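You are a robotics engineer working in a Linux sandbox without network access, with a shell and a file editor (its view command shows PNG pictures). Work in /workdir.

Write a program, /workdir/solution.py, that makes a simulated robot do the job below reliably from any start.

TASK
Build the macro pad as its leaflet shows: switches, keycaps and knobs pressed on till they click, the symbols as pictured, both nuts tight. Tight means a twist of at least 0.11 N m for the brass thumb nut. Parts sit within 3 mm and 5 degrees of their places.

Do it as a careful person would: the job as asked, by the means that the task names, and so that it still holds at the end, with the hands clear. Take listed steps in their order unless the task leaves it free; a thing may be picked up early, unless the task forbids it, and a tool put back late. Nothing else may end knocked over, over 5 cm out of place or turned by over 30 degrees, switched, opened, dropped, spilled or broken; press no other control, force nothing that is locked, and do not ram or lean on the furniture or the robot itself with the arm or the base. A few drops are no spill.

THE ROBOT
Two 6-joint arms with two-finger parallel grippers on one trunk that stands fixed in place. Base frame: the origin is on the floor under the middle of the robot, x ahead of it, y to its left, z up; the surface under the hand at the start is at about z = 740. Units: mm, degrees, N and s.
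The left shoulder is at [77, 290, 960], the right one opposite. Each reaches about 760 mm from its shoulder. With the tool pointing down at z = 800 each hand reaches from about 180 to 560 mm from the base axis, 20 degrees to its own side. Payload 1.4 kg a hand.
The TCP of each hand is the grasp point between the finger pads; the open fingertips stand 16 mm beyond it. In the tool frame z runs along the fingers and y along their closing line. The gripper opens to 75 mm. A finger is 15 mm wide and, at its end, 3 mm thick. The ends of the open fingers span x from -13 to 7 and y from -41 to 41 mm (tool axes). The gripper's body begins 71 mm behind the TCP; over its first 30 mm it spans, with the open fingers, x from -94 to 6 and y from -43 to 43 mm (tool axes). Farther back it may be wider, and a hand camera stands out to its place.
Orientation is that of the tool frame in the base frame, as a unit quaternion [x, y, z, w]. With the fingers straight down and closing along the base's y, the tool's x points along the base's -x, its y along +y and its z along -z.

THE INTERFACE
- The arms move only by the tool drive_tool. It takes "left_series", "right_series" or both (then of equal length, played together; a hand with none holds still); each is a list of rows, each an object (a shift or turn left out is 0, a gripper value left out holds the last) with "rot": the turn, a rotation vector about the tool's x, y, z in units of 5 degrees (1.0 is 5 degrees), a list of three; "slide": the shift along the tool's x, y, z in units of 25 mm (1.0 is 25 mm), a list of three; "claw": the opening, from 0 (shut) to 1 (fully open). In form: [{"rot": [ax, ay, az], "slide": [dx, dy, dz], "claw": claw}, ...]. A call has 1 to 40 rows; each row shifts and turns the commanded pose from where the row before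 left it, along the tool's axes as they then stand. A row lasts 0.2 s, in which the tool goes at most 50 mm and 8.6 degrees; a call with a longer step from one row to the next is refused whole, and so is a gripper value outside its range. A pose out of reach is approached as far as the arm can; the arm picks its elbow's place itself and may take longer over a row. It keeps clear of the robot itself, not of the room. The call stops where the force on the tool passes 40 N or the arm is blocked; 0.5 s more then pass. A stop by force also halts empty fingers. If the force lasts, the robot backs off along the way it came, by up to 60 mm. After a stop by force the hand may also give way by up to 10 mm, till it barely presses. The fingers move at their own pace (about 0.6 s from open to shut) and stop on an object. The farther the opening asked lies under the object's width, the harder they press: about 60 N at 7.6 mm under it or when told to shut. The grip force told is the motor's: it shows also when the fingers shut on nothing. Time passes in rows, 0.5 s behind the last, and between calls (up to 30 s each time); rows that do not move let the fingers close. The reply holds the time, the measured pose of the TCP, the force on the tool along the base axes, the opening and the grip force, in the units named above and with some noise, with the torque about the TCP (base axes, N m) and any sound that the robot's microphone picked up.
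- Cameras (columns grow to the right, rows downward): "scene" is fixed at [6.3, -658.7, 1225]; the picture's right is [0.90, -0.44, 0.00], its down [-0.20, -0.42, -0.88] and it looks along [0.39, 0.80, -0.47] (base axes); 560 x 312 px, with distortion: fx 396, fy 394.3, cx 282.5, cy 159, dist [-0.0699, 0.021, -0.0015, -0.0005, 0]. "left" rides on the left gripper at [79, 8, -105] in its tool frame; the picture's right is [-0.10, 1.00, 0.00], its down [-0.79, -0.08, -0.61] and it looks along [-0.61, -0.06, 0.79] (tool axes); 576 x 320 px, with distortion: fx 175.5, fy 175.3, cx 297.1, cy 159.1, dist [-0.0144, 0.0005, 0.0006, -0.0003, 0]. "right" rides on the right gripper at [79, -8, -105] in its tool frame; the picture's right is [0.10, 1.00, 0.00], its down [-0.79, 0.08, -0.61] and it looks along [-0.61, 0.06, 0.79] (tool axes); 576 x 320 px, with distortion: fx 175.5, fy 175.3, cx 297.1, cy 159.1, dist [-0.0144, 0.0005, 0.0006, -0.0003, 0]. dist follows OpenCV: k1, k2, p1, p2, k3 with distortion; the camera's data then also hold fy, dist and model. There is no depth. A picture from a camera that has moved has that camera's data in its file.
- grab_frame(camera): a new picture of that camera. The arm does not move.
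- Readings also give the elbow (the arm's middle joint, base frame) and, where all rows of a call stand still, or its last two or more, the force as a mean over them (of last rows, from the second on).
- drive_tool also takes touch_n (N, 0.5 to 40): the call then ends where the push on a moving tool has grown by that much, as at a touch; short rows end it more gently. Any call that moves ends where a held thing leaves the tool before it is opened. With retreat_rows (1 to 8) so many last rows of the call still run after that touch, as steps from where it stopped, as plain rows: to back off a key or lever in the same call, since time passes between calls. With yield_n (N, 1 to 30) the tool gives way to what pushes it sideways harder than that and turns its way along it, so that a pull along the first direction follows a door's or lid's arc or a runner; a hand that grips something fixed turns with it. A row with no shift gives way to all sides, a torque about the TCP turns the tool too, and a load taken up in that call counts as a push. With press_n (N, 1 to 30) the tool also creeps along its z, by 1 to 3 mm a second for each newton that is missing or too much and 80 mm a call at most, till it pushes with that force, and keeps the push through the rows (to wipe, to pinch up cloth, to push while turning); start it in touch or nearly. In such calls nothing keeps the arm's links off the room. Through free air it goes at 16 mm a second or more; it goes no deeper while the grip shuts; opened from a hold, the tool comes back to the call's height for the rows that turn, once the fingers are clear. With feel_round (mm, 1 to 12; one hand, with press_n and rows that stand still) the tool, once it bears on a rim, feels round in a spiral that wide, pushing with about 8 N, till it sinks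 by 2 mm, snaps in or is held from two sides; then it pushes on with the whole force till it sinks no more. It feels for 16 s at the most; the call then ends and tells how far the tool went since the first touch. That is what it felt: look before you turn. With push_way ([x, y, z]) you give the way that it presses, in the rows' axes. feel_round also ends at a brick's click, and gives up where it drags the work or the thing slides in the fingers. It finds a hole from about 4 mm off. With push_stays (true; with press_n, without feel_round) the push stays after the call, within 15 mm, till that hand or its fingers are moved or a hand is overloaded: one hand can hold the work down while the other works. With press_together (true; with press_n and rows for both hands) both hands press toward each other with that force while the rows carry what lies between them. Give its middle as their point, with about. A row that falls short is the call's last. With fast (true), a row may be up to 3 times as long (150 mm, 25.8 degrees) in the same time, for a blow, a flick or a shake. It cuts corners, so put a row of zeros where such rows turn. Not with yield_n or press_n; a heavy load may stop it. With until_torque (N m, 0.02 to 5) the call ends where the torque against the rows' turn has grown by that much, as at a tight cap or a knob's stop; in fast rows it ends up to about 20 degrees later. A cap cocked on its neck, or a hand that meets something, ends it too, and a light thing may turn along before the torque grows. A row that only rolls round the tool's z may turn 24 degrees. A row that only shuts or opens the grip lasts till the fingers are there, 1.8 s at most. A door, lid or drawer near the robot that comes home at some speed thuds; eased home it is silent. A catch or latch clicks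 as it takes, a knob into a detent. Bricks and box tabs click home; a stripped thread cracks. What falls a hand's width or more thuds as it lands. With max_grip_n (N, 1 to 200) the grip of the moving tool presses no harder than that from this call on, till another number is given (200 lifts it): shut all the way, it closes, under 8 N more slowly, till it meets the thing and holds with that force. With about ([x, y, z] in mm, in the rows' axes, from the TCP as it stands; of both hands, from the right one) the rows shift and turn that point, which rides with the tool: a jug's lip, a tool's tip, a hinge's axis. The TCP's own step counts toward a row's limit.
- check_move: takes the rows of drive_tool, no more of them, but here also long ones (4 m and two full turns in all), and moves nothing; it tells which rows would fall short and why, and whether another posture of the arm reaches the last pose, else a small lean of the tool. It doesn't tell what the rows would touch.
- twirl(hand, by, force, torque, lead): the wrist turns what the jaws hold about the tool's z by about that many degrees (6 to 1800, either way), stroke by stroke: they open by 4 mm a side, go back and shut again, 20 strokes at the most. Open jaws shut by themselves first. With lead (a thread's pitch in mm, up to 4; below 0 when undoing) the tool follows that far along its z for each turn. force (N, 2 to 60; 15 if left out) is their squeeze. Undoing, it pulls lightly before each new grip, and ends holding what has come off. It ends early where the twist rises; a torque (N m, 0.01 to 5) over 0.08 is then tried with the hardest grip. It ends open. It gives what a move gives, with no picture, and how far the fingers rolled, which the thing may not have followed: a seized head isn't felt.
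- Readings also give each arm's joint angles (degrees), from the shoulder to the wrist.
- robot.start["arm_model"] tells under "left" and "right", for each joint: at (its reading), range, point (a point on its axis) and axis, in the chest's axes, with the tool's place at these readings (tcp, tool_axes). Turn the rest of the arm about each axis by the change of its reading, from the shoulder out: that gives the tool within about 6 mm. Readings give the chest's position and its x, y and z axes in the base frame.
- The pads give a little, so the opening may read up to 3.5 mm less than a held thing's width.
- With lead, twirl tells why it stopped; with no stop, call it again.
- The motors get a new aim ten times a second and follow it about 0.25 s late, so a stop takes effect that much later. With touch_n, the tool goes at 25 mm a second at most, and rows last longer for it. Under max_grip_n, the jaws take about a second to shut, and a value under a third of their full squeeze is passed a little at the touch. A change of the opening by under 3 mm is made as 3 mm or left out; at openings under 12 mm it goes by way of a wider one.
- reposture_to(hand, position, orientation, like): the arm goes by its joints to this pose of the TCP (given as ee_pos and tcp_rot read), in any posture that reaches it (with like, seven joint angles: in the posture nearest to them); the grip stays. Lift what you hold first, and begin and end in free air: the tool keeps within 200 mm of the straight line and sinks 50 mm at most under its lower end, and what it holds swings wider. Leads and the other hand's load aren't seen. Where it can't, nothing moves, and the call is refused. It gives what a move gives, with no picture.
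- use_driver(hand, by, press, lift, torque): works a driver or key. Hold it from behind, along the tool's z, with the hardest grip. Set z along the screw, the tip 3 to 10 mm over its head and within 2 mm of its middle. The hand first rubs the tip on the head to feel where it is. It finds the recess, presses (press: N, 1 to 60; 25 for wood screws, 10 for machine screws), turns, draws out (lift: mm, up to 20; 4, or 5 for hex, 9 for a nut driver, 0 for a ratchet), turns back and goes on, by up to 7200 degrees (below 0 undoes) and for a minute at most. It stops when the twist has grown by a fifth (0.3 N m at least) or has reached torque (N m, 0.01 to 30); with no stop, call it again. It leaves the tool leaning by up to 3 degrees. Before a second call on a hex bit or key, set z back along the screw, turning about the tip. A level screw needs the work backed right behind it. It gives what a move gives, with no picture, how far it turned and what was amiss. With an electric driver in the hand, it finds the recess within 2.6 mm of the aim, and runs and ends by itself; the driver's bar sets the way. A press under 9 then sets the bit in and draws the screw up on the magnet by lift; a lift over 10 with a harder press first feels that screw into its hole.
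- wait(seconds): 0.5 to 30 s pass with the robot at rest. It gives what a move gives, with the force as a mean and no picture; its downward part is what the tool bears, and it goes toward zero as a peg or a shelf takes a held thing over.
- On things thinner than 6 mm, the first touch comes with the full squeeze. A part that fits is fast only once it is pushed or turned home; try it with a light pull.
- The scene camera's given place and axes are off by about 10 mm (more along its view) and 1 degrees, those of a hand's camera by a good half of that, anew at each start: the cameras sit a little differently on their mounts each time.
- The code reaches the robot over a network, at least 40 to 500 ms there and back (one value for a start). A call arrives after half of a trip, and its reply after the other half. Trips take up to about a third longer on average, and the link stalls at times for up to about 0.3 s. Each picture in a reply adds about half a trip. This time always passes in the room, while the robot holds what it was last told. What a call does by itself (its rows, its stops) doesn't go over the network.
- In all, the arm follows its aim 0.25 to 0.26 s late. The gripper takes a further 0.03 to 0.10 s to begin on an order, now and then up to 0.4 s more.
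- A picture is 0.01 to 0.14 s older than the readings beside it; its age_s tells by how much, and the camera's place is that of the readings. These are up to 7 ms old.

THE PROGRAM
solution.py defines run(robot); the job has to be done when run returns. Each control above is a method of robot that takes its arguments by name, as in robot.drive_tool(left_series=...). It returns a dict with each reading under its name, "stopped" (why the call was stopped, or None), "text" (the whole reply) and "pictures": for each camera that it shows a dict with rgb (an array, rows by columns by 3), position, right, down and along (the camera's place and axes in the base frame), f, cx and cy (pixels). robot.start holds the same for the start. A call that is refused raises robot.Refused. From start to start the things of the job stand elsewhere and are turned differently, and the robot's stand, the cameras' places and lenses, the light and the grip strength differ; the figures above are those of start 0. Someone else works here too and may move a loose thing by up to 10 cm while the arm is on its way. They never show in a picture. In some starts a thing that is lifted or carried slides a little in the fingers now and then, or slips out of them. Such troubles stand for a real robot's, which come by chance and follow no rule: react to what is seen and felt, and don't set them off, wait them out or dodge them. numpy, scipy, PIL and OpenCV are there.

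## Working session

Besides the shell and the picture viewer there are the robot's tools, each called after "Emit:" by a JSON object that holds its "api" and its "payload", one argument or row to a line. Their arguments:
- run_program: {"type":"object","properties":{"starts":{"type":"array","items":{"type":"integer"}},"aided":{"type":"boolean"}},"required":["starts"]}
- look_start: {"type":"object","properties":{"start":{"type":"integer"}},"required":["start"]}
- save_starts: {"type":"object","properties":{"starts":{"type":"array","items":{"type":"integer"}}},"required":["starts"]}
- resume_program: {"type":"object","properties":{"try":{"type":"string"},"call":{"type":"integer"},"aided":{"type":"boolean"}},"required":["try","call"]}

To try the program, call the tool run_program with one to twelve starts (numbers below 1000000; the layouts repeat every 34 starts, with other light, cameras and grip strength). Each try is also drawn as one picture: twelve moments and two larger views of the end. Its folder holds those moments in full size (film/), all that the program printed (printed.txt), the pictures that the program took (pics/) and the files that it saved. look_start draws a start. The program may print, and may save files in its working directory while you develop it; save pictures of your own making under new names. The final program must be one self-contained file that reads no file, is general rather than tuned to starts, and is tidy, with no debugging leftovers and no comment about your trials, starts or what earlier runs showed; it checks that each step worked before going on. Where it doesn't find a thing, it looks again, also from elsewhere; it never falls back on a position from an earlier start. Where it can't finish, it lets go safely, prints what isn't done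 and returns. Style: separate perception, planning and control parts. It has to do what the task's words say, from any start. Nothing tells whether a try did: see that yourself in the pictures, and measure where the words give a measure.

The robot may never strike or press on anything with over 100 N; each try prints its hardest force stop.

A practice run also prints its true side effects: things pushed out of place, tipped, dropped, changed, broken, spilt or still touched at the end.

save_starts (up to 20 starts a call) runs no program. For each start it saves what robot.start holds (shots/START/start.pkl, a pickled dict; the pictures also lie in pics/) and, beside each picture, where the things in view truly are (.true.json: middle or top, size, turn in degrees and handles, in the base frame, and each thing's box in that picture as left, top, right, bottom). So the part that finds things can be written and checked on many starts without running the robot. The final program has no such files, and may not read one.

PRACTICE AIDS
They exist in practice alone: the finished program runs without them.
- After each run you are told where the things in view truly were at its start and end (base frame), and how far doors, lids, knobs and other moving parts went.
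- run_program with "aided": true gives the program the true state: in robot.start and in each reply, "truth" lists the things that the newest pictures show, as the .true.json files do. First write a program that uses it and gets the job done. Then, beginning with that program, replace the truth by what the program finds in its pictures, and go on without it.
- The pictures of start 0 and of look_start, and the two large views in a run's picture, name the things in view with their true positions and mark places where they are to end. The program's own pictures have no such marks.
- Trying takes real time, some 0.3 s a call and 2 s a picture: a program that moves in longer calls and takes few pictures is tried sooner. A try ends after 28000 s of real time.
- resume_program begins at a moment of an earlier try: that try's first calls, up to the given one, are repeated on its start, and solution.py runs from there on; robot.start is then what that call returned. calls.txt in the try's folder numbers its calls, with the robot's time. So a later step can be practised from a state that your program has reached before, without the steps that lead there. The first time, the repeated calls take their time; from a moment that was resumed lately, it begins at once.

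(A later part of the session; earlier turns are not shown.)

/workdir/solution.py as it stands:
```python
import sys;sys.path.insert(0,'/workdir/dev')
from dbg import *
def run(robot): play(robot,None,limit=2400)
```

```bash
cd /workdir; cat src/h_arm.py src/i_cell.py
```

```text
# =============================================================================
# Control: one arm
# =============================================================================
class Trouble(Exception):
    """A step did not go as planned."""


class Missing(Trouble):
    """A thing is not where it was, or has left the fingers."""


class Arm:
    """Drives one arm in its joint space, against the joints' friction and softness."""
    STIFFNESS = np.array([80, 80, 80, 10, 10, 10.0])      # N m / rad
    STICKY = np.radians([0.5, 0.25, 0.3, 1.0, 1.0, 1.0])  # how readily each joint is used for a correction
    MOST_LEAD = np.radians([[-1], [1]]) * [1.0, 1.5, 1.5, 2.0, 2.0, 4.0]
    KICK = np.radians([0.2, 0.3, 0.4, 0.4, 0.4, 0.4])
    FRICTION = np.radians([0.28, 0.78, 0.47, 0.36, 0.45, 0.42])
    SAG = np.radians([0, -0.13, -0.15, 0.03, 0, 0])
    SAFE_Z = 75.0
    SHORT = "out of reach"

    def __init__(self, robot, hand, leaflet):
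        self.robot, self.hand, self.leaflet = robot, hand, leaflet
        self.held = self.hold = None
        self.clicks, self.parked, self.adrift = 0, False, False
        self.side = 1 if hand == "left" else -1
        self.kinematics = Kinematics(robot.start, hand)
        self.model = HandModel(self.kinematics, Picture(robot.start["pictures"][hand]))
        self.q = self.aim = self.kinematics.zero
        self.command = self.kinematics.tool
        self.read(robot.start)

    @property
    def lead(self):
        return self.aim - self.q

    @property
    def tool(self):
        return self.model.tool(self.q, self.lead)

    @property
    def rest(self):
        """The aim at which every joint stays in the middle of its friction."""
        return self.q + self.SAG

    def band(self, q):
        """The leads at which the joints begin to move either way; the shoulder's friction grows with the reach."""
        reach = np.linalg.norm(self.kinematics.forward(q)[:2, 3] - self.kinematics.points[0, :2])
        return self.SAG + np.outer((-1, 1), self.FRICTION * (1, 0.1 + 0.9 * reach / 400, 1, 1, 1, 1))

    def read(self, reply):
        def value(name):
            return reply[f"{self.hand}_{name}"]

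        q = np.radians(value("joint angles"))[Kinematics.JOINTS]
        T, J = self.kinematics.jacobian(q)
        error = difference(T, pose(Rotation.from_quat(value("tcp_rot")).as_matrix(), value("ee_pos")))
        weight = np.r_[np.full(3, 15.0), np.full(3, 1000.0)]
        J = J * weight[:, None]
        q += np.linalg.solve(J.T @ J + 1500 ** 2 * np.eye(6), J.T @ (weight * error))
        self.model.moved(q - self.q)
        self.q = q
        self.opening, self.grip, self.force = value("opening"), value("grip_force"), np.array(value("contact_force"))
        self.torque = np.array(value("wrist_torque"))
        sounds = [line for line in reply["text"].splitlines() if line.startswith("heard")]
        self.clicks += sum("snap" in line or "click" in line for line in sounds)
        log("reply", self, reply)

    def margin(self, T):
        return self.kinematics.margin(self.model.joints(T))

    def resync(self):
        """After a stop, the command lies near the readings."""
        self.aim, self.command, self.adrift = self.q, self.kinematics.forward(self.q), True

    def anchor(self):
        """Sets the command to a known pose again, in free air."""
        self.rise(max(0, self.SAFE_Z - self.tool[2, 3]))
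        aim, self.adrift = self.rest, False
        T = self.kinematics.forward(aim)
        with suppress(self.robot.Refused):
            reply = self.robot.reposture_to(hand=self.hand, position=T[:3, 3].tolist(),
                                            orientation=Rotation.from_matrix(T[:3, :3]).as_quat().tolist(),
                                            like=np.degrees(np.insert(aim, 2, 0)).tolist())
            self.aim, self.command = aim, T
            self.read(reply)
            self.check_hold(reply["stopped"])

    def play(self, aims, opening=None, **options):
        """Commands these joint angles, a row each. Returns why the arm stopped early, if it did."""
        path, command, last = [], self.command, self.aim
        for aim in aims:
            size = difference(command, self.kinematics.forward(aim))
            count = int(max(np.linalg.norm(size[:3]) / 42, np.degrees(np.linalg.norm(size[3:])) / 7.5)) + 1
            for i in range(1, count + 1):
                q = last + (aim - last) * i / count
                step = inverse(command) @ self.kinematics.forward(q)
                step[:3, 3] = step[:3, 3].round(1)
                rot = (np.degrees(log_rot(step[:3, :3])) / 5).round(2)
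                row = {"rot": rot.tolist(), "slide": (step[:3, 3] / 25).tolist()}
                if opening is not None:
                    row["claw"] = float(np.clip(opening / WIDEST, 0, 1))
                command = command @ pose(exp_rot(np.radians(rot) * 5), step[:3, 3])
                path.append((row, q, command))
            last = aim
        for i in range(0, len(path), 40):
            part = path[i:i + 40]
            reply = self.robot.drive_tool(**{f"{self.hand}_series": [row for row, _, _ in part]}, **options)
            self.read(reply)
            _, self.aim, self.command = part[-1]
            stopped = reply["stopped"] or (self.SHORT if self.SHORT in reply["text"] else None)
            if stopped:
                self.resync()
            self.check_hold(stopped)
            if stopped:
                return stopped
        return None

    def check_hold(self, stopped):
        """What has left the fingers is taken to lie somewhere under them."""
        if self.held and (self.opening < 9 or "left the tool" in (stopped or "")):
            lost, self.held = self.held, None
            lost.pose = shifted(lost.pose, ((self.tool @ self.hold)[:3, 3] - lost.pose[:3, 3]) * (1, 1, 0))
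            lost.lost = True
            raise Missing("something has slipped out of the fingers")

    def fingers(self, opening, rows=1, **options):
        return self.play([self.rest] * rows, opening, **options)

    def follow(self, joints, opening=None, **options):
        """Goes through these joint angles, aiming ahead of each by as much as friction holds back."""
        lead, last, aims, run = self.lead, self.q, [], np.zeros(6)
        for q in joints:
            step = q - last
            run = np.where(run * step > 0, run, 0) + step
            lead = np.clip(lead + np.where(np.abs(run) > 0.003, 4 * step, 0), *self.band(q))
            aims.append(q + lead)
            last = q
        return self.play(aims, opening, **options)

    def crowding(self, tools):
        """A cost that grows as the hand nears the robot's own plinth or shoulder."""
        room = np.minimum(self.plinth_room(tools), self.shoulder_room(tools))
        return np.where(room > 4, (np.maximum(28 - room, 0) / 7) ** 2, np.inf)

    def plinth_room(self, tools):
        points = outer_points(inverse(self.model.base) @ tools)
        u, v = points[..., 0] - PLINTH[0], points[..., 2] - PLINTH[1]
        return (np.hypot(np.maximum(u, 0), np.maximum(v, 0)) + np.minimum(np.maximum(u, v), 0)).min(-1)

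    def shoulder_room(self, tools):
        camera = (inverse(self.model.base) @ tools @ self.model.mount)[..., :2, 3]
        return np.linalg.norm(camera - self.kinematics.points[0, :2], axis=-1) - SHOULDER_ROOM

    def within_reach(self, T):
        """The pose, drawn toward the shoulder as far as it takes to reach it."""
        inward = unit((apply(self.model.base, self.kinematics.points[0]) - T[:3, 3]) * (1, 1, 0))
        poses = np.array([shifted(T, inward * d) for d in range(0, 80, 3)])
        return poses[np.argmax(np.minimum(self.margin(poses), 3))]

    def eased(self, T, floor):
        """A pose on the way, moved clear of the things on the table, the leaflet and the robot."""
        T = raised(T, max(0, floor - T[2, 3]))
        T = shifted(T, self.leaflet.normal * max(0, 22 - self.leaflet.room(T)))
        T = shifted(T, np.array([0.7, 0, 0.7]) * max(0, 22 - self.plinth_room(T)))
        return self.within_reach(shifted(T, np.array([1.2, 0, 0]) * max(0, 15 - self.shoulder_room(T))))

    @staticmethod
    def line(start, end, step):
        """Poses along the straight line between two."""
        way = difference(start, end)
        count = int(max(np.linalg.norm(way[:3]), np.degrees(np.linalg.norm(way[3:])) * 4) / step) + 1
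        return np.array([nudged(start, way * (i + 1) / count) for i in range(count)])

    def slide(self, T, step=10.0, **options):
        """A straight move."""
        joints = self.model.joints(self.line(self.tool, T, step))
        if self.kinematics.margin(joints).min() < -5:
            raise Trouble("a pose is out of reach")
        return self.follow(joints, **options)

    def route(self, T, height):
        """Joint angles for the way up, across at this height and down to the pose."""
        now = self.tool
        tops = [raised(P, max(0, height - P[2, 3])) for P in (now, T)]
        up, down = ([self.within_reach(P) for P in self.line(*ends, 12)] for ends in ((now, tops[0]), (T, tops[1])))
        start, end = self.model.joints(np.array([up[-1], down[-1]]))
        count = int(np.degrees(np.abs(end - start) * (2, 2, 1.5, 1, 1, 1)).max() / 7) + 1
        across = []
        for i in range(1, count):
            q = start + (end - start) * i / count
            eased = self.model.joints(self.eased(self.model.tool(q), height))
            across.append(eased if self.kinematics.margin(eased) > 0 and np.abs(eased - q).max() < 1 else q)
        return [*self.model.joints(np.array(up)), *across, end, *self.model.joints(np.array(down[::-1] + [T]))]

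    def travel(self, T, opening=None):
        """Goes to the pose over the things on the table; where the arm falls short on the way, it tries higher."""
        if self.adrift:
            self.anchor()
        for height in (self.SAFE_Z, self.SAFE_Z + 30):
            stopped = self.follow(self.route(T, height), opening)
            if not stopped or stopped == self.SHORT and np.linalg.norm(self.error(T)[:3]) < 20:
                return
            if stopped != self.SHORT:
                break
            if self.crowding(self.tool) > 0:
                self.slide(shifted(self.tool, (30, 0, 10)))
        raise Trouble(f"the {self.hand} arm was stopped: {stopped}")

    def rise(self, height):
        return self.slide(self.within_reach(raised(self.tool, height)), 5)

    def park(self):
        """Goes out of the other arm's way, high over the table's side."""
        if not self.parked:
            self.travel(self.model.base @ pose(tool_down(20 * self.side), (260, 450 * self.side, 960)))
            self.parked = True

    def correct(self, error, point):
        """One small step that takes out this error of a point of the hand, by the nimbler joints."""
        weight = np.r_[np.full(3, 1 / 0.4), np.full(3, 1 / np.radians(1.0))]
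        J = self.model.jacobian(self.q, self.lead, point) * weight[:, None]
        scale = self.STICKY * max(1.0, np.linalg.norm(error[:3]) / 3, np.degrees(np.linalg.norm(error[3:])))
        step = np.linalg.solve(J.T @ J + np.diag(scale ** -2), J.T @ (weight * error))
        band = self.band(self.q)
        edge_lead = np.where(step > 0, band[1], band[0])
        wanted = np.clip(np.abs(step) / np.radians(0.15), 0, 1)
        slack = np.maximum((0.5 * edge_lead - self.lead) * np.sign(step), 0) * np.sign(step)
        lead = self.lead + 0.8 * step + wanted ** 2 * slack
        return self.play([self.q + np.clip(lead, *(band + self.MOST_LEAD))])

    def settle(self, T, across=0.7, along=1.0, point=(0, 0, 10), tries=12):
        """Corrects till a point of the hand is within these distances, level and in height, of its goal.
        A stretched arm is unsteady and is given more leeway."""
        leeway = np.interp(np.degrees(self.q[2] - self.kinematics.offsets[2]), (14, 26), (2.5, 1))
        across, along = leeway * across, leeway * along
        for attempt in range(tries + 1):
            error = self.error(T, point)
            if (np.linalg.norm(error[:2]) < across and abs(error[2]) < along
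                    and np.linalg.norm(error[3:]) < np.radians(1.5)):
                return True
            if attempt < tries:
                error[2] = np.sign(error[2]) * max(abs(error[2]) - along / 3, 0)
                if self.correct(error, apply(self.tool, point)):
                    break
        return False

    def error(self, T, point=(0, 0, 10)):
        offset = pose(p=point)
        return difference(self.tool @ offset, T @ offset)

    def peck(self, T, trim, lift, depth):
        """Lifts the hand and lowers it through the pose T. Every joint makes its last move the same way each
        time, so the hand lands where it did before, but for the change of `trim`."""
        above, through, below = self.model.joints(np.array([raised(T, h) for h in (lift, 1.5, -depth)]))
        way = np.where(np.abs(below - above) > 0.002, np.sign(below - above), (1, 1, 1, 1, -1, 1))
        ahead, back = (np.where(way * side < 0, *self.band(through)) for side in (1, -1))
        extra = np.linalg.solve(self.model.jacobian(self.q, 0, T[:3, 3]), trim)
        out = above - way * np.maximum(self.KICK - np.abs(through - above), 0) + back + extra
        down = [through + (below - through) * share + ahead + extra for share in np.linspace(0, 1, 4)]
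        return self.play([self.q + back + extra, out, out, down[0], *down])

    def load(self, force, point, torque=(0, 0, 0)):
        """The change of aim with which the hand pushes with this force (N) and torque (N m) at a point."""
        J = self.model.jacobian(self.q, self.lead, point)
        return J.T @ np.r_[np.asarray(force) / 1000, torque] / self.STIFFNESS


# =============================================================================
# Control: both arms and what is known of the room
# =============================================================================
def planar(shift, turn_deg):
    return spread((shift, shift, 0.01), (0.002, 0.002, turn_deg))


class Cell:
    """Takes pictures and keeps the poses of the hands, the case and the frame up to date."""

    def __init__(self, robot):
        self.robot = robot
        self.leaflet = Leaflet()
        self.arms = [Arm(robot, hand, self.leaflet) for hand in HANDS]
        self.parts, self.lights = [], {}
        self.framed = False
        self.board = Body(board_edges())
        self.case = Body(case_edges(), pose(p=(CASE_X, 0, CASE_HEIGHT)), planar(1, 0.4),
                         [box(np.eye(4), (*-PLATE, -CASE_HEIGHT), (*PLATE, 0))])
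        self.frame = Body(frame_edges(), pose(p=(FRAME_X, 0, RAIL_HEIGHT)), planar(1, 0.4), frame_boxes())

    def use(self, arm):
        """Makes room for one arm to work."""
        self.arms[1 - self.arms.index(arm)].park()
        arm.parked = False

    def loose(self, kind=None):
        return [part for part in self.parts if not part.seat and kind in (None, part.kind)]

    def count(self, kind):
        return sum(part.kind is kind for part in self.parts)

    def forget(self, part):
        self.parts = [other for other in self.parts if other is not part]

    def fixtures(self):
        """The board, then all else but the leaflet and the small parts, as boxes."""
        frame = slab(self.frame.pose, PLATE, -RAIL_HEIGHT, FRAME_HEIGHT)
        return board_boxes() + posts(self.case.pose) + self.case.solids()[:1] + [frame]

    def solids(self, but=None):
        """All that a hand could run into, the board first."""
        return ([(T, half, 0) for T, half in self.fixtures()] + [self.leaflet.solid]
                + [part.solid() for part in self.parts if part is not but])

    def floor(self, points):
        """The height on which a part would lie at these points."""
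        height = ground(points)
        level = np.concatenate([np.asarray(points, float)[..., :2], height[..., None]], -1)
        for body, top in ((self.case, 0), (self.frame, FRAME_HEIGHT)):
            over = inside(apply(inverse(body.pose), level), PLATE)
            height = np.where(over, np.maximum(height, body.pose[2, 3] + top), height)
        return height

    def snap(self, arm):
        reply = self.robot.grab_frame(camera=arm.hand)
        log("frame", arm, reply)
        return Picture(reply["pictures"][arm.hand])

    def mask(self, arm, picture):
        picture.pose = arm.model.mount
        for hull in hand_hulls(arm.opening):
            picture.hide(hull)

    def locate(self, arm, picture, widen=0.0, least=0.45):
        """Fits the camera's pose, and those of the case and the frame, to a picture. Tells whether they suit it."""
        predicted, covariance, H = arm.model.predict(arm.q, arm.lead)
        covariance = 2 * covariance + spread(0.5 + widen, 0.15 + widen / 4)
        bodies = [self.board, self.case] + [self.frame] * (not self.framed and arm.held is not self.frame)
        sigma = np.sqrt(np.diag(covariance) + np.diag(self.case.covariance) * (1, 1, 1, 0, 0, 0))
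        reach = np.clip(2.5 * picture.K[0, 0] * (sigma[:3].max() / max(predicted[2, 3], 100) + sigma[3:].max()), 4, 36)
        before, hidden = [body.pose for body in bodies], picture.hidden.copy()
        screens = [part.solid()[:2] for part in self.parts if part is not arm.held]
        if arm.held is self.frame:
            screens.append(box(arm.tool @ arm.hold, (*-PLATE - 1.5, 0), (*PLATE + 1.5, FRAME_HEIGHT)))
        elif arm.held:
            picture.pose = arm.model.mount
            picture.hide(apply(arm.hold, 1.1 * arm.held.kind.points))
        picture.pose = predicted
        fit = EdgeFit(picture, covariance, bodies, screens).run(reach)
        picture.hidden = hidden
        strays = [body for body in bodies[1:] if body.seen > 70 and body.found < body.least * body.seen]
        steady = [body for body in bodies if body not in strays]
        suits = sum(body.found for body in steady) > least * (sum(body.seen for body in steady) + 10)
        log("locate", suits, [(body.found, body.seen) for body in bodies], difference(predicted, picture.pose))
        for body, T in zip(bodies[1:], before[1:]):
            if suits and body in steady:
                body.covariance = fit.block(body) + planar(0.05, 0.02)
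                body.lost &= body.found < 40
            else:
                near = distance(picture.eye, (T, np.r_[PLATE, 0], 0)) < 200
                body.pose, body.lost = T, body.lost or suits and near
        if suits:
            arm.model.learn(H, difference(predicted, picture.pose), covariance, fit.block(picture))
        else:
            picture.pose = predicted
        self.follow_case()
        return suits

    def look(self, arm):
        picture = self.snap(arm)
        self.mask(arm, picture)
        picture.located = self.locate(arm, picture) or self.board.seen > 40 and self.locate(arm, picture, 5)
        picture.scenery = scenery(self.case.pose, self.frame.pose)
        picture.usual_light = self.lights.get(arm.hand, picture.usual_light)
        self.lights[arm.hand] = mat_colour(picture)
        return picture

    def follow_case(self):
        """What is on the case goes with it."""
        if self.framed:
            self.frame.pose = self.case.pose
        for part in self.parts:
            if part.seat:
                part.pose = part.seat.at(part.seat.home)

    def update_case(self):
        """The edges that the case shows, with what has been put on it."""
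        filled = [part.seat.y for part in self.parts if part.seat]
        self.case.edges = case_edges([i for i, y in enumerate(SOCKETS_Y) if y not in filled])
        if self.framed:
            self.case.edges = frame_edges(False)
            self.case.boxes = self.case.boxes[:1] + frame_boxes()
        self.follow_case()

    def doubt_case(self, shift):
        self.case.covariance = self.case.covariance + planar(shift, shift / 2)
```

```bash
cd /workdir; cat src/k_skills.py
```

```text
# =============================================================================
# Control: taking, putting down and fitting
# =============================================================================
class Handling:
    """The moves of one hand with one thing."""
    GRIP_N = 35.0

    def __init__(self, cell, arm):
        self.cell, self.arm = cell, arm
        cell.use(arm)

    def look(self):
        picture = self.cell.look(self.arm)
        picture.shade = 0.5
        return picture

    def align(self, goal, across, along, point=(0, 0, 10), rounds=3, see=None):
        """Corrects and looks in turn, till the hand is seen at the pose that `goal()` gives."""
        for _ in range(rounds):
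            self.arm.settle(goal(), across, along, point, 8)
            picture = self.look()
            if see:
                see(picture)
            if self.arm.settle(goal(), 1.25 * across, 1.25 * along, point, 0):
                break
        return picture

    def follow_part(self, picture, part, slack):
        """Refines the pose of a part that lies about. Returns what it explains of the picture."""
        moves, limits = freedoms(part.kind, part.pose, False, (slack, slack, 0.02), 3.0)
        if tilt_of(part.pose) % 180 > 10:
            moves, limits = np.vstack([moves[:3], np.r_[0, 0, 0, np.radians(2.5) * UP]]), np.r_[limits[:3], 1.0]
        gain, part.pose = fit_part([Patch(picture, part.pose[:3, 3])], part.kind, part.pose, moves, limits)
        return gain

    def confirm(self, picture, part):
        """Makes sure that the part still lies as it did."""
        _, _, rival = recognise([picture], [part.kind], part.pose[:3, 3], 7.5, self.cell.floor)[0]
        tries = []
        for start in (part.pose, shifted(part.pose, (rival[:3, 3] - part.pose[:3, 3]) * (1, 1, 0))):
            part.pose = start
            tries.append((self.follow_part(picture, part, 3.0), part.pose))
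        gain, part.pose = tries[int(tries[1][0] > 1.25 * tries[0][0] + 30)]
        patch = Patch(picture, part.pose[:3, 3], 22)
        own, other = (patch.explain(part.kind, T)[0] for T in (part.pose, rival))
        log("hover", gain, own, other, 0, part.pose, rival, picture)
        if gain < 40 or other > 1.25 * own + 30:
            raise Missing(f"the {part.kind.name} is not where it was")
        if part.vote(picture):
            raise Trouble(f"the {part.kind.name} faces another way than it seemed to")

    def take(self, part, grip):
        arm, kind = self.arm, part.kind
        level = inverse(part.pose) @ grip.tool
        arm.travel(raised(grip.tool, HOVER), grip.opening)
        part.lost = True
        self.confirm(self.look(), part)
        part.guesses = [(np.inf, kind, part.pose)]
        arm.settle(raised(part.pose @ level, HOVER), 2.0, 4.0, tries=4)
        for height, across, along in ((10, 0.9, 2.0), (0, 0.8, 0.6)):
            arm.slide(raised(part.pose @ level, height + 1), 4)
            picture = self.align(lambda: raised(part.pose @ level, height), across, along, rounds=2,
                                 see=lambda picture: self.follow_part(picture, part, 1.5))
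            if part.vote(picture):
                raise Trouble(f"the {kind.name} faces another way than it seemed to")
        miss = arm.error(part.pose @ level)
        if np.abs(miss[:3]).max() > 3.5:
            raise Trouble(f"the fingers do not get round the {kind.name}")
        arm.fingers(0, 2, max_grip_n=self.GRIP_N)
        hold = inverse(arm.tool) @ part.pose
        hold[1, 3] = 0
        if grip.square:
            hold[:3, :3] = squared(kind, hold[:3, :3])
        width = np.ptp(apply(hold, kind.points)[:, 1])
        log("closed", arm.opening, width, miss, hold[:3, 3], "wanted", grip.hold[:3, 3])
        if not width - (3.5 if grip.square else 6) < arm.opening < width + 1.5:
            arm.fingers(grip.opening, 2)
            raise Trouble(f"the {kind.name} does not lie well in the fingers")
        arm.held, arm.hold = part, hold
        arm.rise(HOVER)
        self.see_held(self.look())

    def see_held(self, picture, reach=4.0, level=False):
        """Refines the held part's pose in the hand: shifts it across the line of sight, or on the level, and
        lets a keycap, with its sloping sides, roll between the pads. Returns how far it was shifted."""
        arm, kind = self.arm, self.arm.held.kind
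        tool = picture.pose @ inverse(arm.model.mount)
        T, across = tool @ arm.hold, tool[:3, 1]
        way = unit(np.cross(across, UP if level else T[:3, 3] - picture.eye))
        roll = unit(np.cross(across, T[:3, 2])) * (kind.family == "keycap" and tilt_of(T) < 15)
        patch = Patch(picture, T[:3, 3], 19)
        steps = np.linspace(-reach, reach, 2 * int(reach / 0.8) + 1)
        best = max(steps, key=lambda step: patch.explain(kind, shifted(T, step * way))[0] - step ** 2)
        moves = np.array([np.r_[0.4 * way, 0, 0, 0], np.r_[0.4 * across, 0, 0, 0], np.r_[0, 0, 0, 0.04 * roll]])
        gain, seen = fit_part([patch], kind, shifted(T, best * way), moves, np.array([4.0, 1.2, 0.7]), 6)
        change = difference(T, seen) * (gain > 60)
        hold = inverse(tool) @ nudged(T, np.r_[(change[:3] @ way) * way, change[3:]])
        sides = apply(hold, kind.points)[:, 1]
        arm.hold = shifted(hold, (0, -(sides.min() + sides.max()) / 2, 0))
        log("   held", gain, change[:3] @ way, np.degrees(change[3:] @ roll), np.degrees(np.arcsin(arm.hold[1, 2])))
        return abs(change[:3] @ way)

    def let_go(self, opening, lift=HOVER):
        self.arm.fingers(opening, 3)
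        self.arm.held = None
        self.arm.rise(lift)

    def put_down(self, part, tool, opening):
        """Sets the held part down where it is with the tool in this pose."""
        arm, kind = self.arm, part.kind
        spot = (tool @ arm.hold)[:3, 3]

        def goal(height):
            T = resting(kind, tool[:3, :3] @ arm.hold[:3, :3], spot, self.cell.floor) @ inverse(arm.hold)
            return raised(T, height + max(0, self.cell.floor(spot) + 0.7 - apply(T, hand_points(0)[0])[:, 2].min()))

        arm.travel(goal(HOVER))
        self.see_held(self.look())
        arm.slide(goal(5), 5)
        self.align(lambda: goal(4), 2.5, 1.5, rounds=1)
        arm.slide(goal(0.5), 1.5)
        arm.settle(goal(0), 4.0, 0.6, tries=5)
        T = arm.tool @ arm.hold
        log("put", T, arm.error(goal(0)))
        part.lost = not part.upright or tilt_of(T) > 10
        level = exp_rot(np.cross(T[:3, 2], UP)) @ T[:3, :3]
        part.pose = T if part.lost else resting(kind, level, T[:3, 3], self.cell.floor)
        self.let_go(opening + 4)

    def push(self, force, point):
        """Leans on a point of the hand from above with this force, and eases off."""
        arm = self.arm
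        rest, load = arm.rest, arm.load(-force * UP, apply(arm.tool, point))
        arm.play([rest + share * load for share in (0.25, 0.5, 0.75, 1, 1, 1, 1, 0.6, 0.2)])


class CaseWork(Handling):
    """Moves that rely on where the case is."""

    def look(self):
        picture = super().look()
        if self.cell.case.lost:
            raise Missing("the case is not where it was")
        return picture


class Pecking(CaseWork):
    """Finds a narrow opening by touching down again and again, each time a little elsewhere."""
    SEARCH = [(0, 0)] * 4 + [0.42 * np.sqrt(i) * np.array([np.cos(2.4 * i), np.sin(2.4 * i)]) for i in range(2, 19)]

    def __init__(self, cell, arm):
        super().__init__(cell, arm)
        self.trim, self.pecks, self.clicks = np.zeros(6), 0, arm.clicks

    @property
    def clicked(self):
        return self.arm.clicks > self.clicks

    def peck(self, goal, point, depth=5.0):
        """One touch at the pose that `goal()` gives. Returns the picture after it and the miss of the point."""
        arm = self.arm
        arm.peck(goal(), self.trim, max(5.0, 3 - arm.error(goal(), point)[2]), depth)
        self.cell.doubt_case(0.3)
        picture = self.look()
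        miss = arm.error(goal())
        miss[:3] = (arm.error(goal(), point)[:3] - np.cross(miss[3:], arm.tool[:3, :3] @ point)) * (1, 1, 0)
        self.trim += np.clip(miss, -4, 4) * max(0.35, 1 / (1 + 0.7 * self.pecks))
        self.pecks += 1
        return picture, -arm.error(goal(), point)[:3]


class Fitting(Pecking):
    """Brings a held part into its seat."""

    def __init__(self, cell, arm, seat, yaw, lean):
        super().__init__(cell, arm)
        self.part, self.seat, self.kind, self.yaw, self.lean = arm.held, seat, seat.kind, yaw, lean

    @property
    def foot(self):
        return apply(self.arm.hold, (0, 0, -self.kind.height / 2))

    def axes(self):
        """The tool's axes that hold the part upright, or as nearly so as the arm reaches."""
        arm, R = self.arm, self.cell.case.pose[:3, :3] @ tool_down(self.yaw, self.lean)
        trials = np.array([exp_rot(share * np.cross(R @ arm.hold[:3, 2], UP)) @ R for share in (1, 0.7, 0.4, 0)])
        margins = arm.margin(tool_poses(trials, self.seat.at(self.seat.mouth + 6)[:3, 3], arm.hold[:3, 3]))
        return trials[np.minimum(margins, 8).argmax()]

    def goal(self, height, aside=(0, 0)):
        """The tool's pose with the part this far from the seat's mouth."""
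        middle = self.seat.at(self.seat.mouth + height)[:3, 3] + self.cell.case.pose[:3, :2] @ aside
        return tool_poses(self.axes(), middle, self.arm.hold[:3, 3])

    def flat_spot(self):
        """The nearest free place on the top round the seat: its height and its offset from the seat's mouth."""
        cell, seat = self.cell, self.seat
        height = FRAME_HEIGHT * cell.framed - seat.mouth
        asides = np.array([(x, y) for x in (-24, -21, -18, -15, 0, 15, 18, 21, 24) for y in range(-24, 25, 6)], float)
        asides = asides[np.abs(asides[:, 1] + seat.y) < PLATE[1] - 4]
        places = asides + (0, seat.y)
        rise = [part.solid() for part in cell.parts if part.seat]
        rise += [(*box(cell.case.pose, (-3.5, y - 3.5, 0), (3.5, y + 3.5, SHAFT_HEIGHT)), 3.5)
                 for y in STUDS_Y + SHAFTS_Y]
        points = apply(cell.case.pose, np.c_[places, np.full(len(places), 8.0)])
        room = np.min([distance(points, solid) for solid in rise], axis=0) - self.kind.width / 2
        room[inside(places, WINDOW + (4, 8), (0, WINDOW_Y))] = -9
        tools = np.array([self.goal(height, aside) for aside in asides])
        room = np.minimum(room, clearance(tools, self.arm.opening + 1, rise) + 1)
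        cost = 3 * np.maximum(3 - room, 0) + np.maximum(np.abs(asides[:, 0]) - 20, 0) / 2
        cost += np.linalg.norm(asides, axis=1) / 10 + reach_cost(self.arm, tools, 12, 20)
        return height, asides[cost.argmin()]

    def hop(self, aside=(0, 0)):
        """Goes over the things on the case to just above the seat, or above a place beside it."""
        arm = self.arm
        if (rise := arm.error(self.goal(16, aside), self.foot)[2]) > 6:
            arm.rise(rise)
        arm.slide(self.goal(16, aside), 4)
        arm.slide(self.goal(9, aside), 4)

    def gauge(self):
        """Sets the part down on a flat spot. That tells how far it stands out of the fingers, and the picture
        then tells where it lies between them."""
        arm, (height, aside) = self.arm, self.flat_spot()
        self.hop(aside)
        self.align(lambda: self.goal(9, aside), 1.5, 2.5, self.foot, 1)
        arm.slide(self.goal(height + 6, aside), 4)
        for touch in range(5):
            picture, miss = self.peck(lambda: self.goal(height, aside), self.foot, 7.0 if touch % 2 else 5.5)
            sight = unit((arm.model.mount[:3, 3] - arm.hold[:3, 3]) * (1, 0, 1)) @ arm.tool[:3, :3].T
            shift = np.clip(-miss[2] * sight / max(sight[2], 0.2), -3, (3, 3, 4))
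            arm.hold = shifted(arm.hold, shift @ arm.tool[:3, :3])
            self.see_held(picture, 3.2, True)
            log("gauge", aside, miss, arm.force[2], arm.hold[:3, 3], picture)
            if touch and abs(miss[2]) < 0.45:
                break
        self.hop()

    def press_in(self):
        """Presses the part down with the fingers that hold it. Tells whether it has gone in for good."""
        for force in self.seat.forces:
            if not self.clicked:
                self.push(force, self.foot)
        picture = self.look()
        depth = self.arm.error(self.goal(0), self.foot)[2]
        slip = self.see_held(picture, 3.2, True)
        enough = {"switch": 1.6, "nut": 2.2}.get(self.kind.family, self.seat.mouth - self.seat.home - 0.7)
        log("pressed", self.clicked, depth, slip, picture)
        return self.clicked or depth - slip > enough

    def enter(self):
        arm = self.arm
        arm.travel(arm.within_reach(self.goal(16)))
        self.see_held(self.look())
        self.gauge()
        stretch = rot_z(self.yaw)[:2, :2] * (1 + max(self.lean, 0) / 40, 1)
        for count, aside in enumerate(np.array(self.SEARCH) @ stretch.T, 1):
            picture, miss = self.peck(lambda: self.goal(0, aside), self.foot)
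            log("peck", np.array(aside), miss, arm.force[2], self.clicked, picture)
            sunk, astray = miss[2] < -self.seat.sunk, np.linalg.norm(miss[:2]) > 6
            if self.clicked or sunk and not astray and self.press_in():
                return
            if astray and (sunk or count % 3 == 0):
                self.trim, self.pecks = np.zeros(6), 0
                self.hop()
            elif sunk or count == 10:
                self.gauge()
        raise Trouble(f"the {self.kind.name} does not go in")

    def fit(self):
        """Takes the part into its seat and lets go. A nut is left standing on its thread."""
        self.enter()
        self.part.seat, self.part.lost, self.part.presses = self.seat, False, 0
        self.cell.update_case()
        self.let_go(self.kind.width + (8 if abs(wrap(self.yaw, 180)) > 45 else 3.5))
        self.part.fast = self.clicked and self.kind is not NUT


class Pressing(Pecking):
    """Presses a part home with the shut fingers."""
    FORCES = (16, 24, 32)

    def press(self, seat, height, yaw, lean):
        """The part's underside is at this height. Tells whether it has clicked."""
        arm, case, tip = self.arm, self.cell.case, fingertip(lean)

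        def goal(above=0.0):
            top = apply(case.pose, (0, seat.y, max(height, seat.home + 0.8) + seat.kind.height + above))
            return tool_poses(tool_down(yaw, lean), top, tip)

        arm.travel(arm.within_reach(goal(HOVER)))
        arm.fingers(0, 1, max_grip_n=15)
        arm.slide(goal(9), 4)
        self.align(lambda: goal(8), 1.5, 2.5, tip, 1)
        for force in self.FORCES:
            for _ in range(6):
                _, miss = self.peck(goal, tip, 3.0)
                log("top", force, miss)
                if np.linalg.norm(miss[:2]) < 1.6:
                    self.push(force, tip)
                    break
            if self.clicked:
                break
        arm.rise(HOVER)
        return self.clicked
```

```bash
cd /workdir; cat src/l_large.py; cat dev/build.py
```

```text
# =============================================================================
# Control: the case, the frame and the nuts
# =============================================================================
class Dragging(CaseWork):
    """Draws one end of the case over the mat by its stud."""
    GRIP_N, MOST_PULL, OPENING, PAD = 30.0, 14.0, 24.0, (1.5, 0.0, 11.0)

    def pull(self, way):
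        """Draws the hand this way, harder and harder till what it holds follows. Returns how far it went."""
        arm, start, force, gone = self.arm, self.arm.tool, 2.0, np.zeros(3)
        while (left := way - gone) @ unit(way) > 3 and force < self.MOST_PULL:
            q = arm.model.joints(shifted(start, gone + unit(left) * min(np.linalg.norm(left), 6)))
            load = arm.load(force * (unit(left) + 0.3 * UP), apply(arm.tool, self.PAD))
            arm.play([q + arm.SAG + load] * 2)
            gone = (apply(arm.tool, self.PAD) - apply(start, self.PAD)) * (1, 1, 0)
            force += 1.2 * (np.linalg.norm(way - gone) > np.linalg.norm(left) - 2.5)
            log("pull", force, gone, arm.force, arm.error(start))
        arm.fingers(0, 2)
        return (apply(arm.tool, self.PAD) - apply(start, self.PAD)) * (1, 1, 0)

    def drag(self, y, target, yaw, lean):
        arm, case = self.arm, self.cell.case

        def goal(height):
            return tool_poses(tool_down(yaw, lean), apply(case.pose, (0, y, STUD_HEIGHT - 4 + height)), self.PAD)

        arm.travel(arm.within_reach(goal(HOVER)), self.OPENING)
        self.align(lambda: goal(15), 2.0, 3.0, rounds=1)
        arm.slide(goal(1), 4)
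        self.align(lambda: goal(0), 1.5, 1.2, rounds=2)
        arm.fingers(0, 2, max_grip_n=self.GRIP_N)
        stud, pivot = apply(case.pose, [(0, y, 0), (0, -y, 0)])
        stud += self.pull((target - stud) * (1, 1, 0))
        along = unit(stud - pivot) * np.sign(y)
        case.pose = pose(np.c_[np.cross(along, UP), along, UP], stud - y * along)
        self.cell.doubt_case(5)
        self.let_go(self.OPENING, 2 * HOVER)
        case.lost = True
        self.cell.look(arm)


class Framing(Pecking):
    """Takes the wooden frame by its long sides and lowers it over the studs."""
    GRIP_N, OPENING, PAD = 30.0, 66.0, np.array([1.5, 0.0, 9.0])

    def __init__(self, cell, arm, yaw, lean, along):
        super().__init__(cell, arm)
        self.level = tool_poses(tool_down(yaw, lean), np.array([0, along, FRAME_HEIGHT / 2]), self.PAD)
        self.grasp = np.array([0, along, 0])

    def see(self, picture, doubt=1.0):
        """Refines the held frame's pose in the hand."""
        arm, in_world = self.arm, picture.pose
        H = carry(arm.hold[:3, 3] - self.PAD) @ np.kron(np.eye(2), arm.hold[:3, :3])
        covariance = H @ spread((0.5, doubt, doubt), (2 * doubt, 0.7, 0.5)) @ H.T
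        frame = Body(frame_edges(), arm.hold, covariance, frame_boxes())
        picture.pose = arm.model.mount
        share = EdgeFit(picture, spread(0.01, 0.001), [frame]).run(8 * doubt).share_found()
        picture.pose = in_world
        log("   frame", share, frame.seen, difference(np.eye(4), self.level @ frame.pose))
        if share > 0.45:
            arm.hold = frame.pose
        elif doubt < 4:
            self.see(picture, 2 * doubt)
        else:
            raise Trouble("the frame is not to be seen in the fingers")

    def take(self):
        arm, frame = self.arm, self.cell.frame

        def goal(height):
            return raised(frame.pose @ self.level, height)

        def check(_):
            if frame.lost:
                raise Missing("the frame is not where it was")

        arm.travel(arm.within_reach(goal(30)), self.OPENING)
        self.align(lambda: goal(25), 2.0, 4.0, rounds=1, see=check)
        arm.slide(goal(1), 5)
        self.align(lambda: goal(0), 1.2, 1.0, rounds=2, see=check)
        arm.fingers(0, 2, max_grip_n=self.GRIP_N)
        if abs(arm.opening - 2 * PLATE[0] + 1) > 3:
            arm.fingers(self.OPENING, 2)
            raise Trouble("the frame does not lie well in the fingers")
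        arm.held, arm.hold = frame, inverse(self.level)
        arm.rise(30)
        self.see(self.look(), 2.0)

    def goal(self, height, aside=(0, 0)):
        """The tool's pose with the frame level and this high over the studs' tops."""
        case, hold = self.cell.case.pose, self.arm.hold
        R = case[:3, :3] @ hold[:3, :3].T
        return pose(R, apply(case, self.grasp + (*aside, STUD_HEIGHT + height)) - R @ apply(hold, self.grasp))

    def ends(self):
        """Where the two holes are from the studs' tops."""
        studs = np.array([(0, y, 0) for y in STUDS_Y])
        return apply(inverse(self.cell.case.pose) @ self.arm.tool @ self.arm.hold, studs) - studs - STUD_HEIGHT * UP

    def lower(self):
        arm = self.arm
        arm.travel(arm.within_reach(self.goal(14)))
        self.see(self.look())
        self.align(lambda: self.goal(8), 1.2, 2.0, self.PAD, 2, self.see)
        for aside in self.SEARCH:
            picture, _ = self.peck(lambda: self.goal(0, aside), self.PAD, 5.5)
            self.see(picture)
            log("peck", np.array(aside), self.ends().ravel(), arm.force[2], picture)
            if self.ends()[:, 2].max() < -2:
                arm.play([arm.aim + arm.load(-share * UP, arm.tool[:3, 3]) for share in (1, 2, 3, 3)])
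                self.see(self.look())
                log("deeper", self.ends().ravel(), arm.force[2])
                if self.ends()[:, 2].max() < -3.5:
                    return
        raise Trouble("the frame does not go over the studs")

    def put_on(self):
        """Puts the frame on the case and sees that it lies flat on it."""
        cell, frame = self.cell, self.cell.frame
        self.take()
        self.lower()
        self.let_go(WIDEST, 35)
        cell.framed = True
        cell.doubt_case(1)
        cell.update_case()
        picture = self.look()
        seen = Body(frame_edges(False), cell.case.pose, spread((1.5, 1.5, 4), (2, 2, 0.5)), frame_boxes())
        share = EdgeFit(picture, spread(0.1, 0.03), [cell.board, seen]).run(8).share_found()
        gaps = apply(seen.pose, [(0, y, 0) for y in STUDS_Y])[:, 2] - CASE_HEIGHT
        log("framed", share, gaps, seen.pose, picture)
        if gaps.max() > 2.5:
            cell.framed, frame.pose = False, seen.pose
            cell.update_case()
            raise Trouble("the frame does not lie flat on the case")


class Tightening(CaseWork):
    """Screws a nut down stroke by stroke, and tightens it."""
    PITCH, OPENING = 0.7, 26.0
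    LIGHT_N, FIRM_N, TWIST = 15.0, 38.0, 0.2

    def __init__(self, cell, arm, seat, height, lean, yaws):
        super().__init__(cell, arm)
        self.seat, self.height, self.lean, self.yaws = seat, height, lean, yaws

    def tool(self, yaw):
        return nut_tool(self.seat.at(self.height)[:3, 3], yaw, self.lean)

    def swing(self, yaws, opening=None, **options):
        return self.arm.follow(self.arm.model.joints(np.array([self.tool(yaw) for yaw in yaws])), opening, **options)

    def see(self, picture):
        T = self.seat.at(self.height)
        gain, T = fit_part([Patch(picture, T[:3, 3])], NUT, T, np.c_[0.4 * np.eye(3), np.zeros((3, 3))],
                           np.array([0.5, 0.5, 4.0]))
        log("   nut", gain, T[:3, 3] - self.seat.at(0)[:3, 3], self.height)
        if gain > 60:
            self.height = np.clip(T[2, 3] - self.seat.at(0)[2, 3], self.seat.home, self.seat.mouth)

    def stroke(self, due):
        """Turns the nut once: firmly if it is seen to be down or is due to be, else lightly. Tells if it was tight."""
        arm = self.arm
        self.cell.doubt_case(1.5)
        self.align(lambda: self.tool(self.yaws[0]), 1.5, 1.2, rounds=1, see=self.see)
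        down = self.height < self.seat.home + (2.5 if due else 1.2)
        arm.fingers(0, 1, max_grip_n=self.FIRM_N if down else self.LIGHT_N)
        if abs(arm.opening - NUT.width) > 3:
            raise Trouble("the nut does not lie well in the fingers")
        stopped = self.swing(self.yaws[1:], until_torque=self.TWIST)
        log("stroke", down, stopped and stopped[:50], arm.torque, arm.force)
        arm.fingers(self.OPENING, 2)
        return down and "torque" in (stopped or "")

    def swing_back(self):
        misses = [np.linalg.norm(self.arm.error(self.tool(yaw))[3:]) for yaw in self.yaws]
        self.swing(self.yaws[np.argmin(misses)::-1])

    def tighten(self):
        """Turns till the nut is seen on the frame and its twist has stopped two strokes in a row."""
        arm, seat = self.arm, self.seat
        arm.travel(arm.within_reach(raised(self.tool(self.yaws[0]), HOVER)), self.OPENING)
        self.align(lambda: raised(self.tool(self.yaws[0]), HOVER), 2.0, 4.0, rounds=1)
        arm.slide(self.tool(self.yaws[0]), 4)
        needed, stops = (self.height - seat.home) / (self.PITCH * np.ptp(self.yaws) / 360), 0
        for count in range(int(1.5 * needed) + 8):
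            stops = stops + 1 if self.stroke(stops or count >= needed) else 0
            if stops == 2:
                arm.rise(2 * HOVER)
                return
            self.swing_back()
        raise Trouble("the nut does not get tight")
import glob,re,ast,sys
text=''.join(open(f).read() for f in sorted(glob.glob('/workdir/src/[a-z]_*.py')))
text=''.join(l for l in text.splitlines(True) if not re.match(r'\s*log\(',l))
ast.parse(text)
open(sys.argv[1] if len(sys.argv)>1 else '/workdir/solution.py','w').write(text)
for i,l in enumerate(text.splitlines(),1):
    if len(l)>120: print(i,len(l),l.strip()[:70])
print(len(text.splitlines()),'lines')
```

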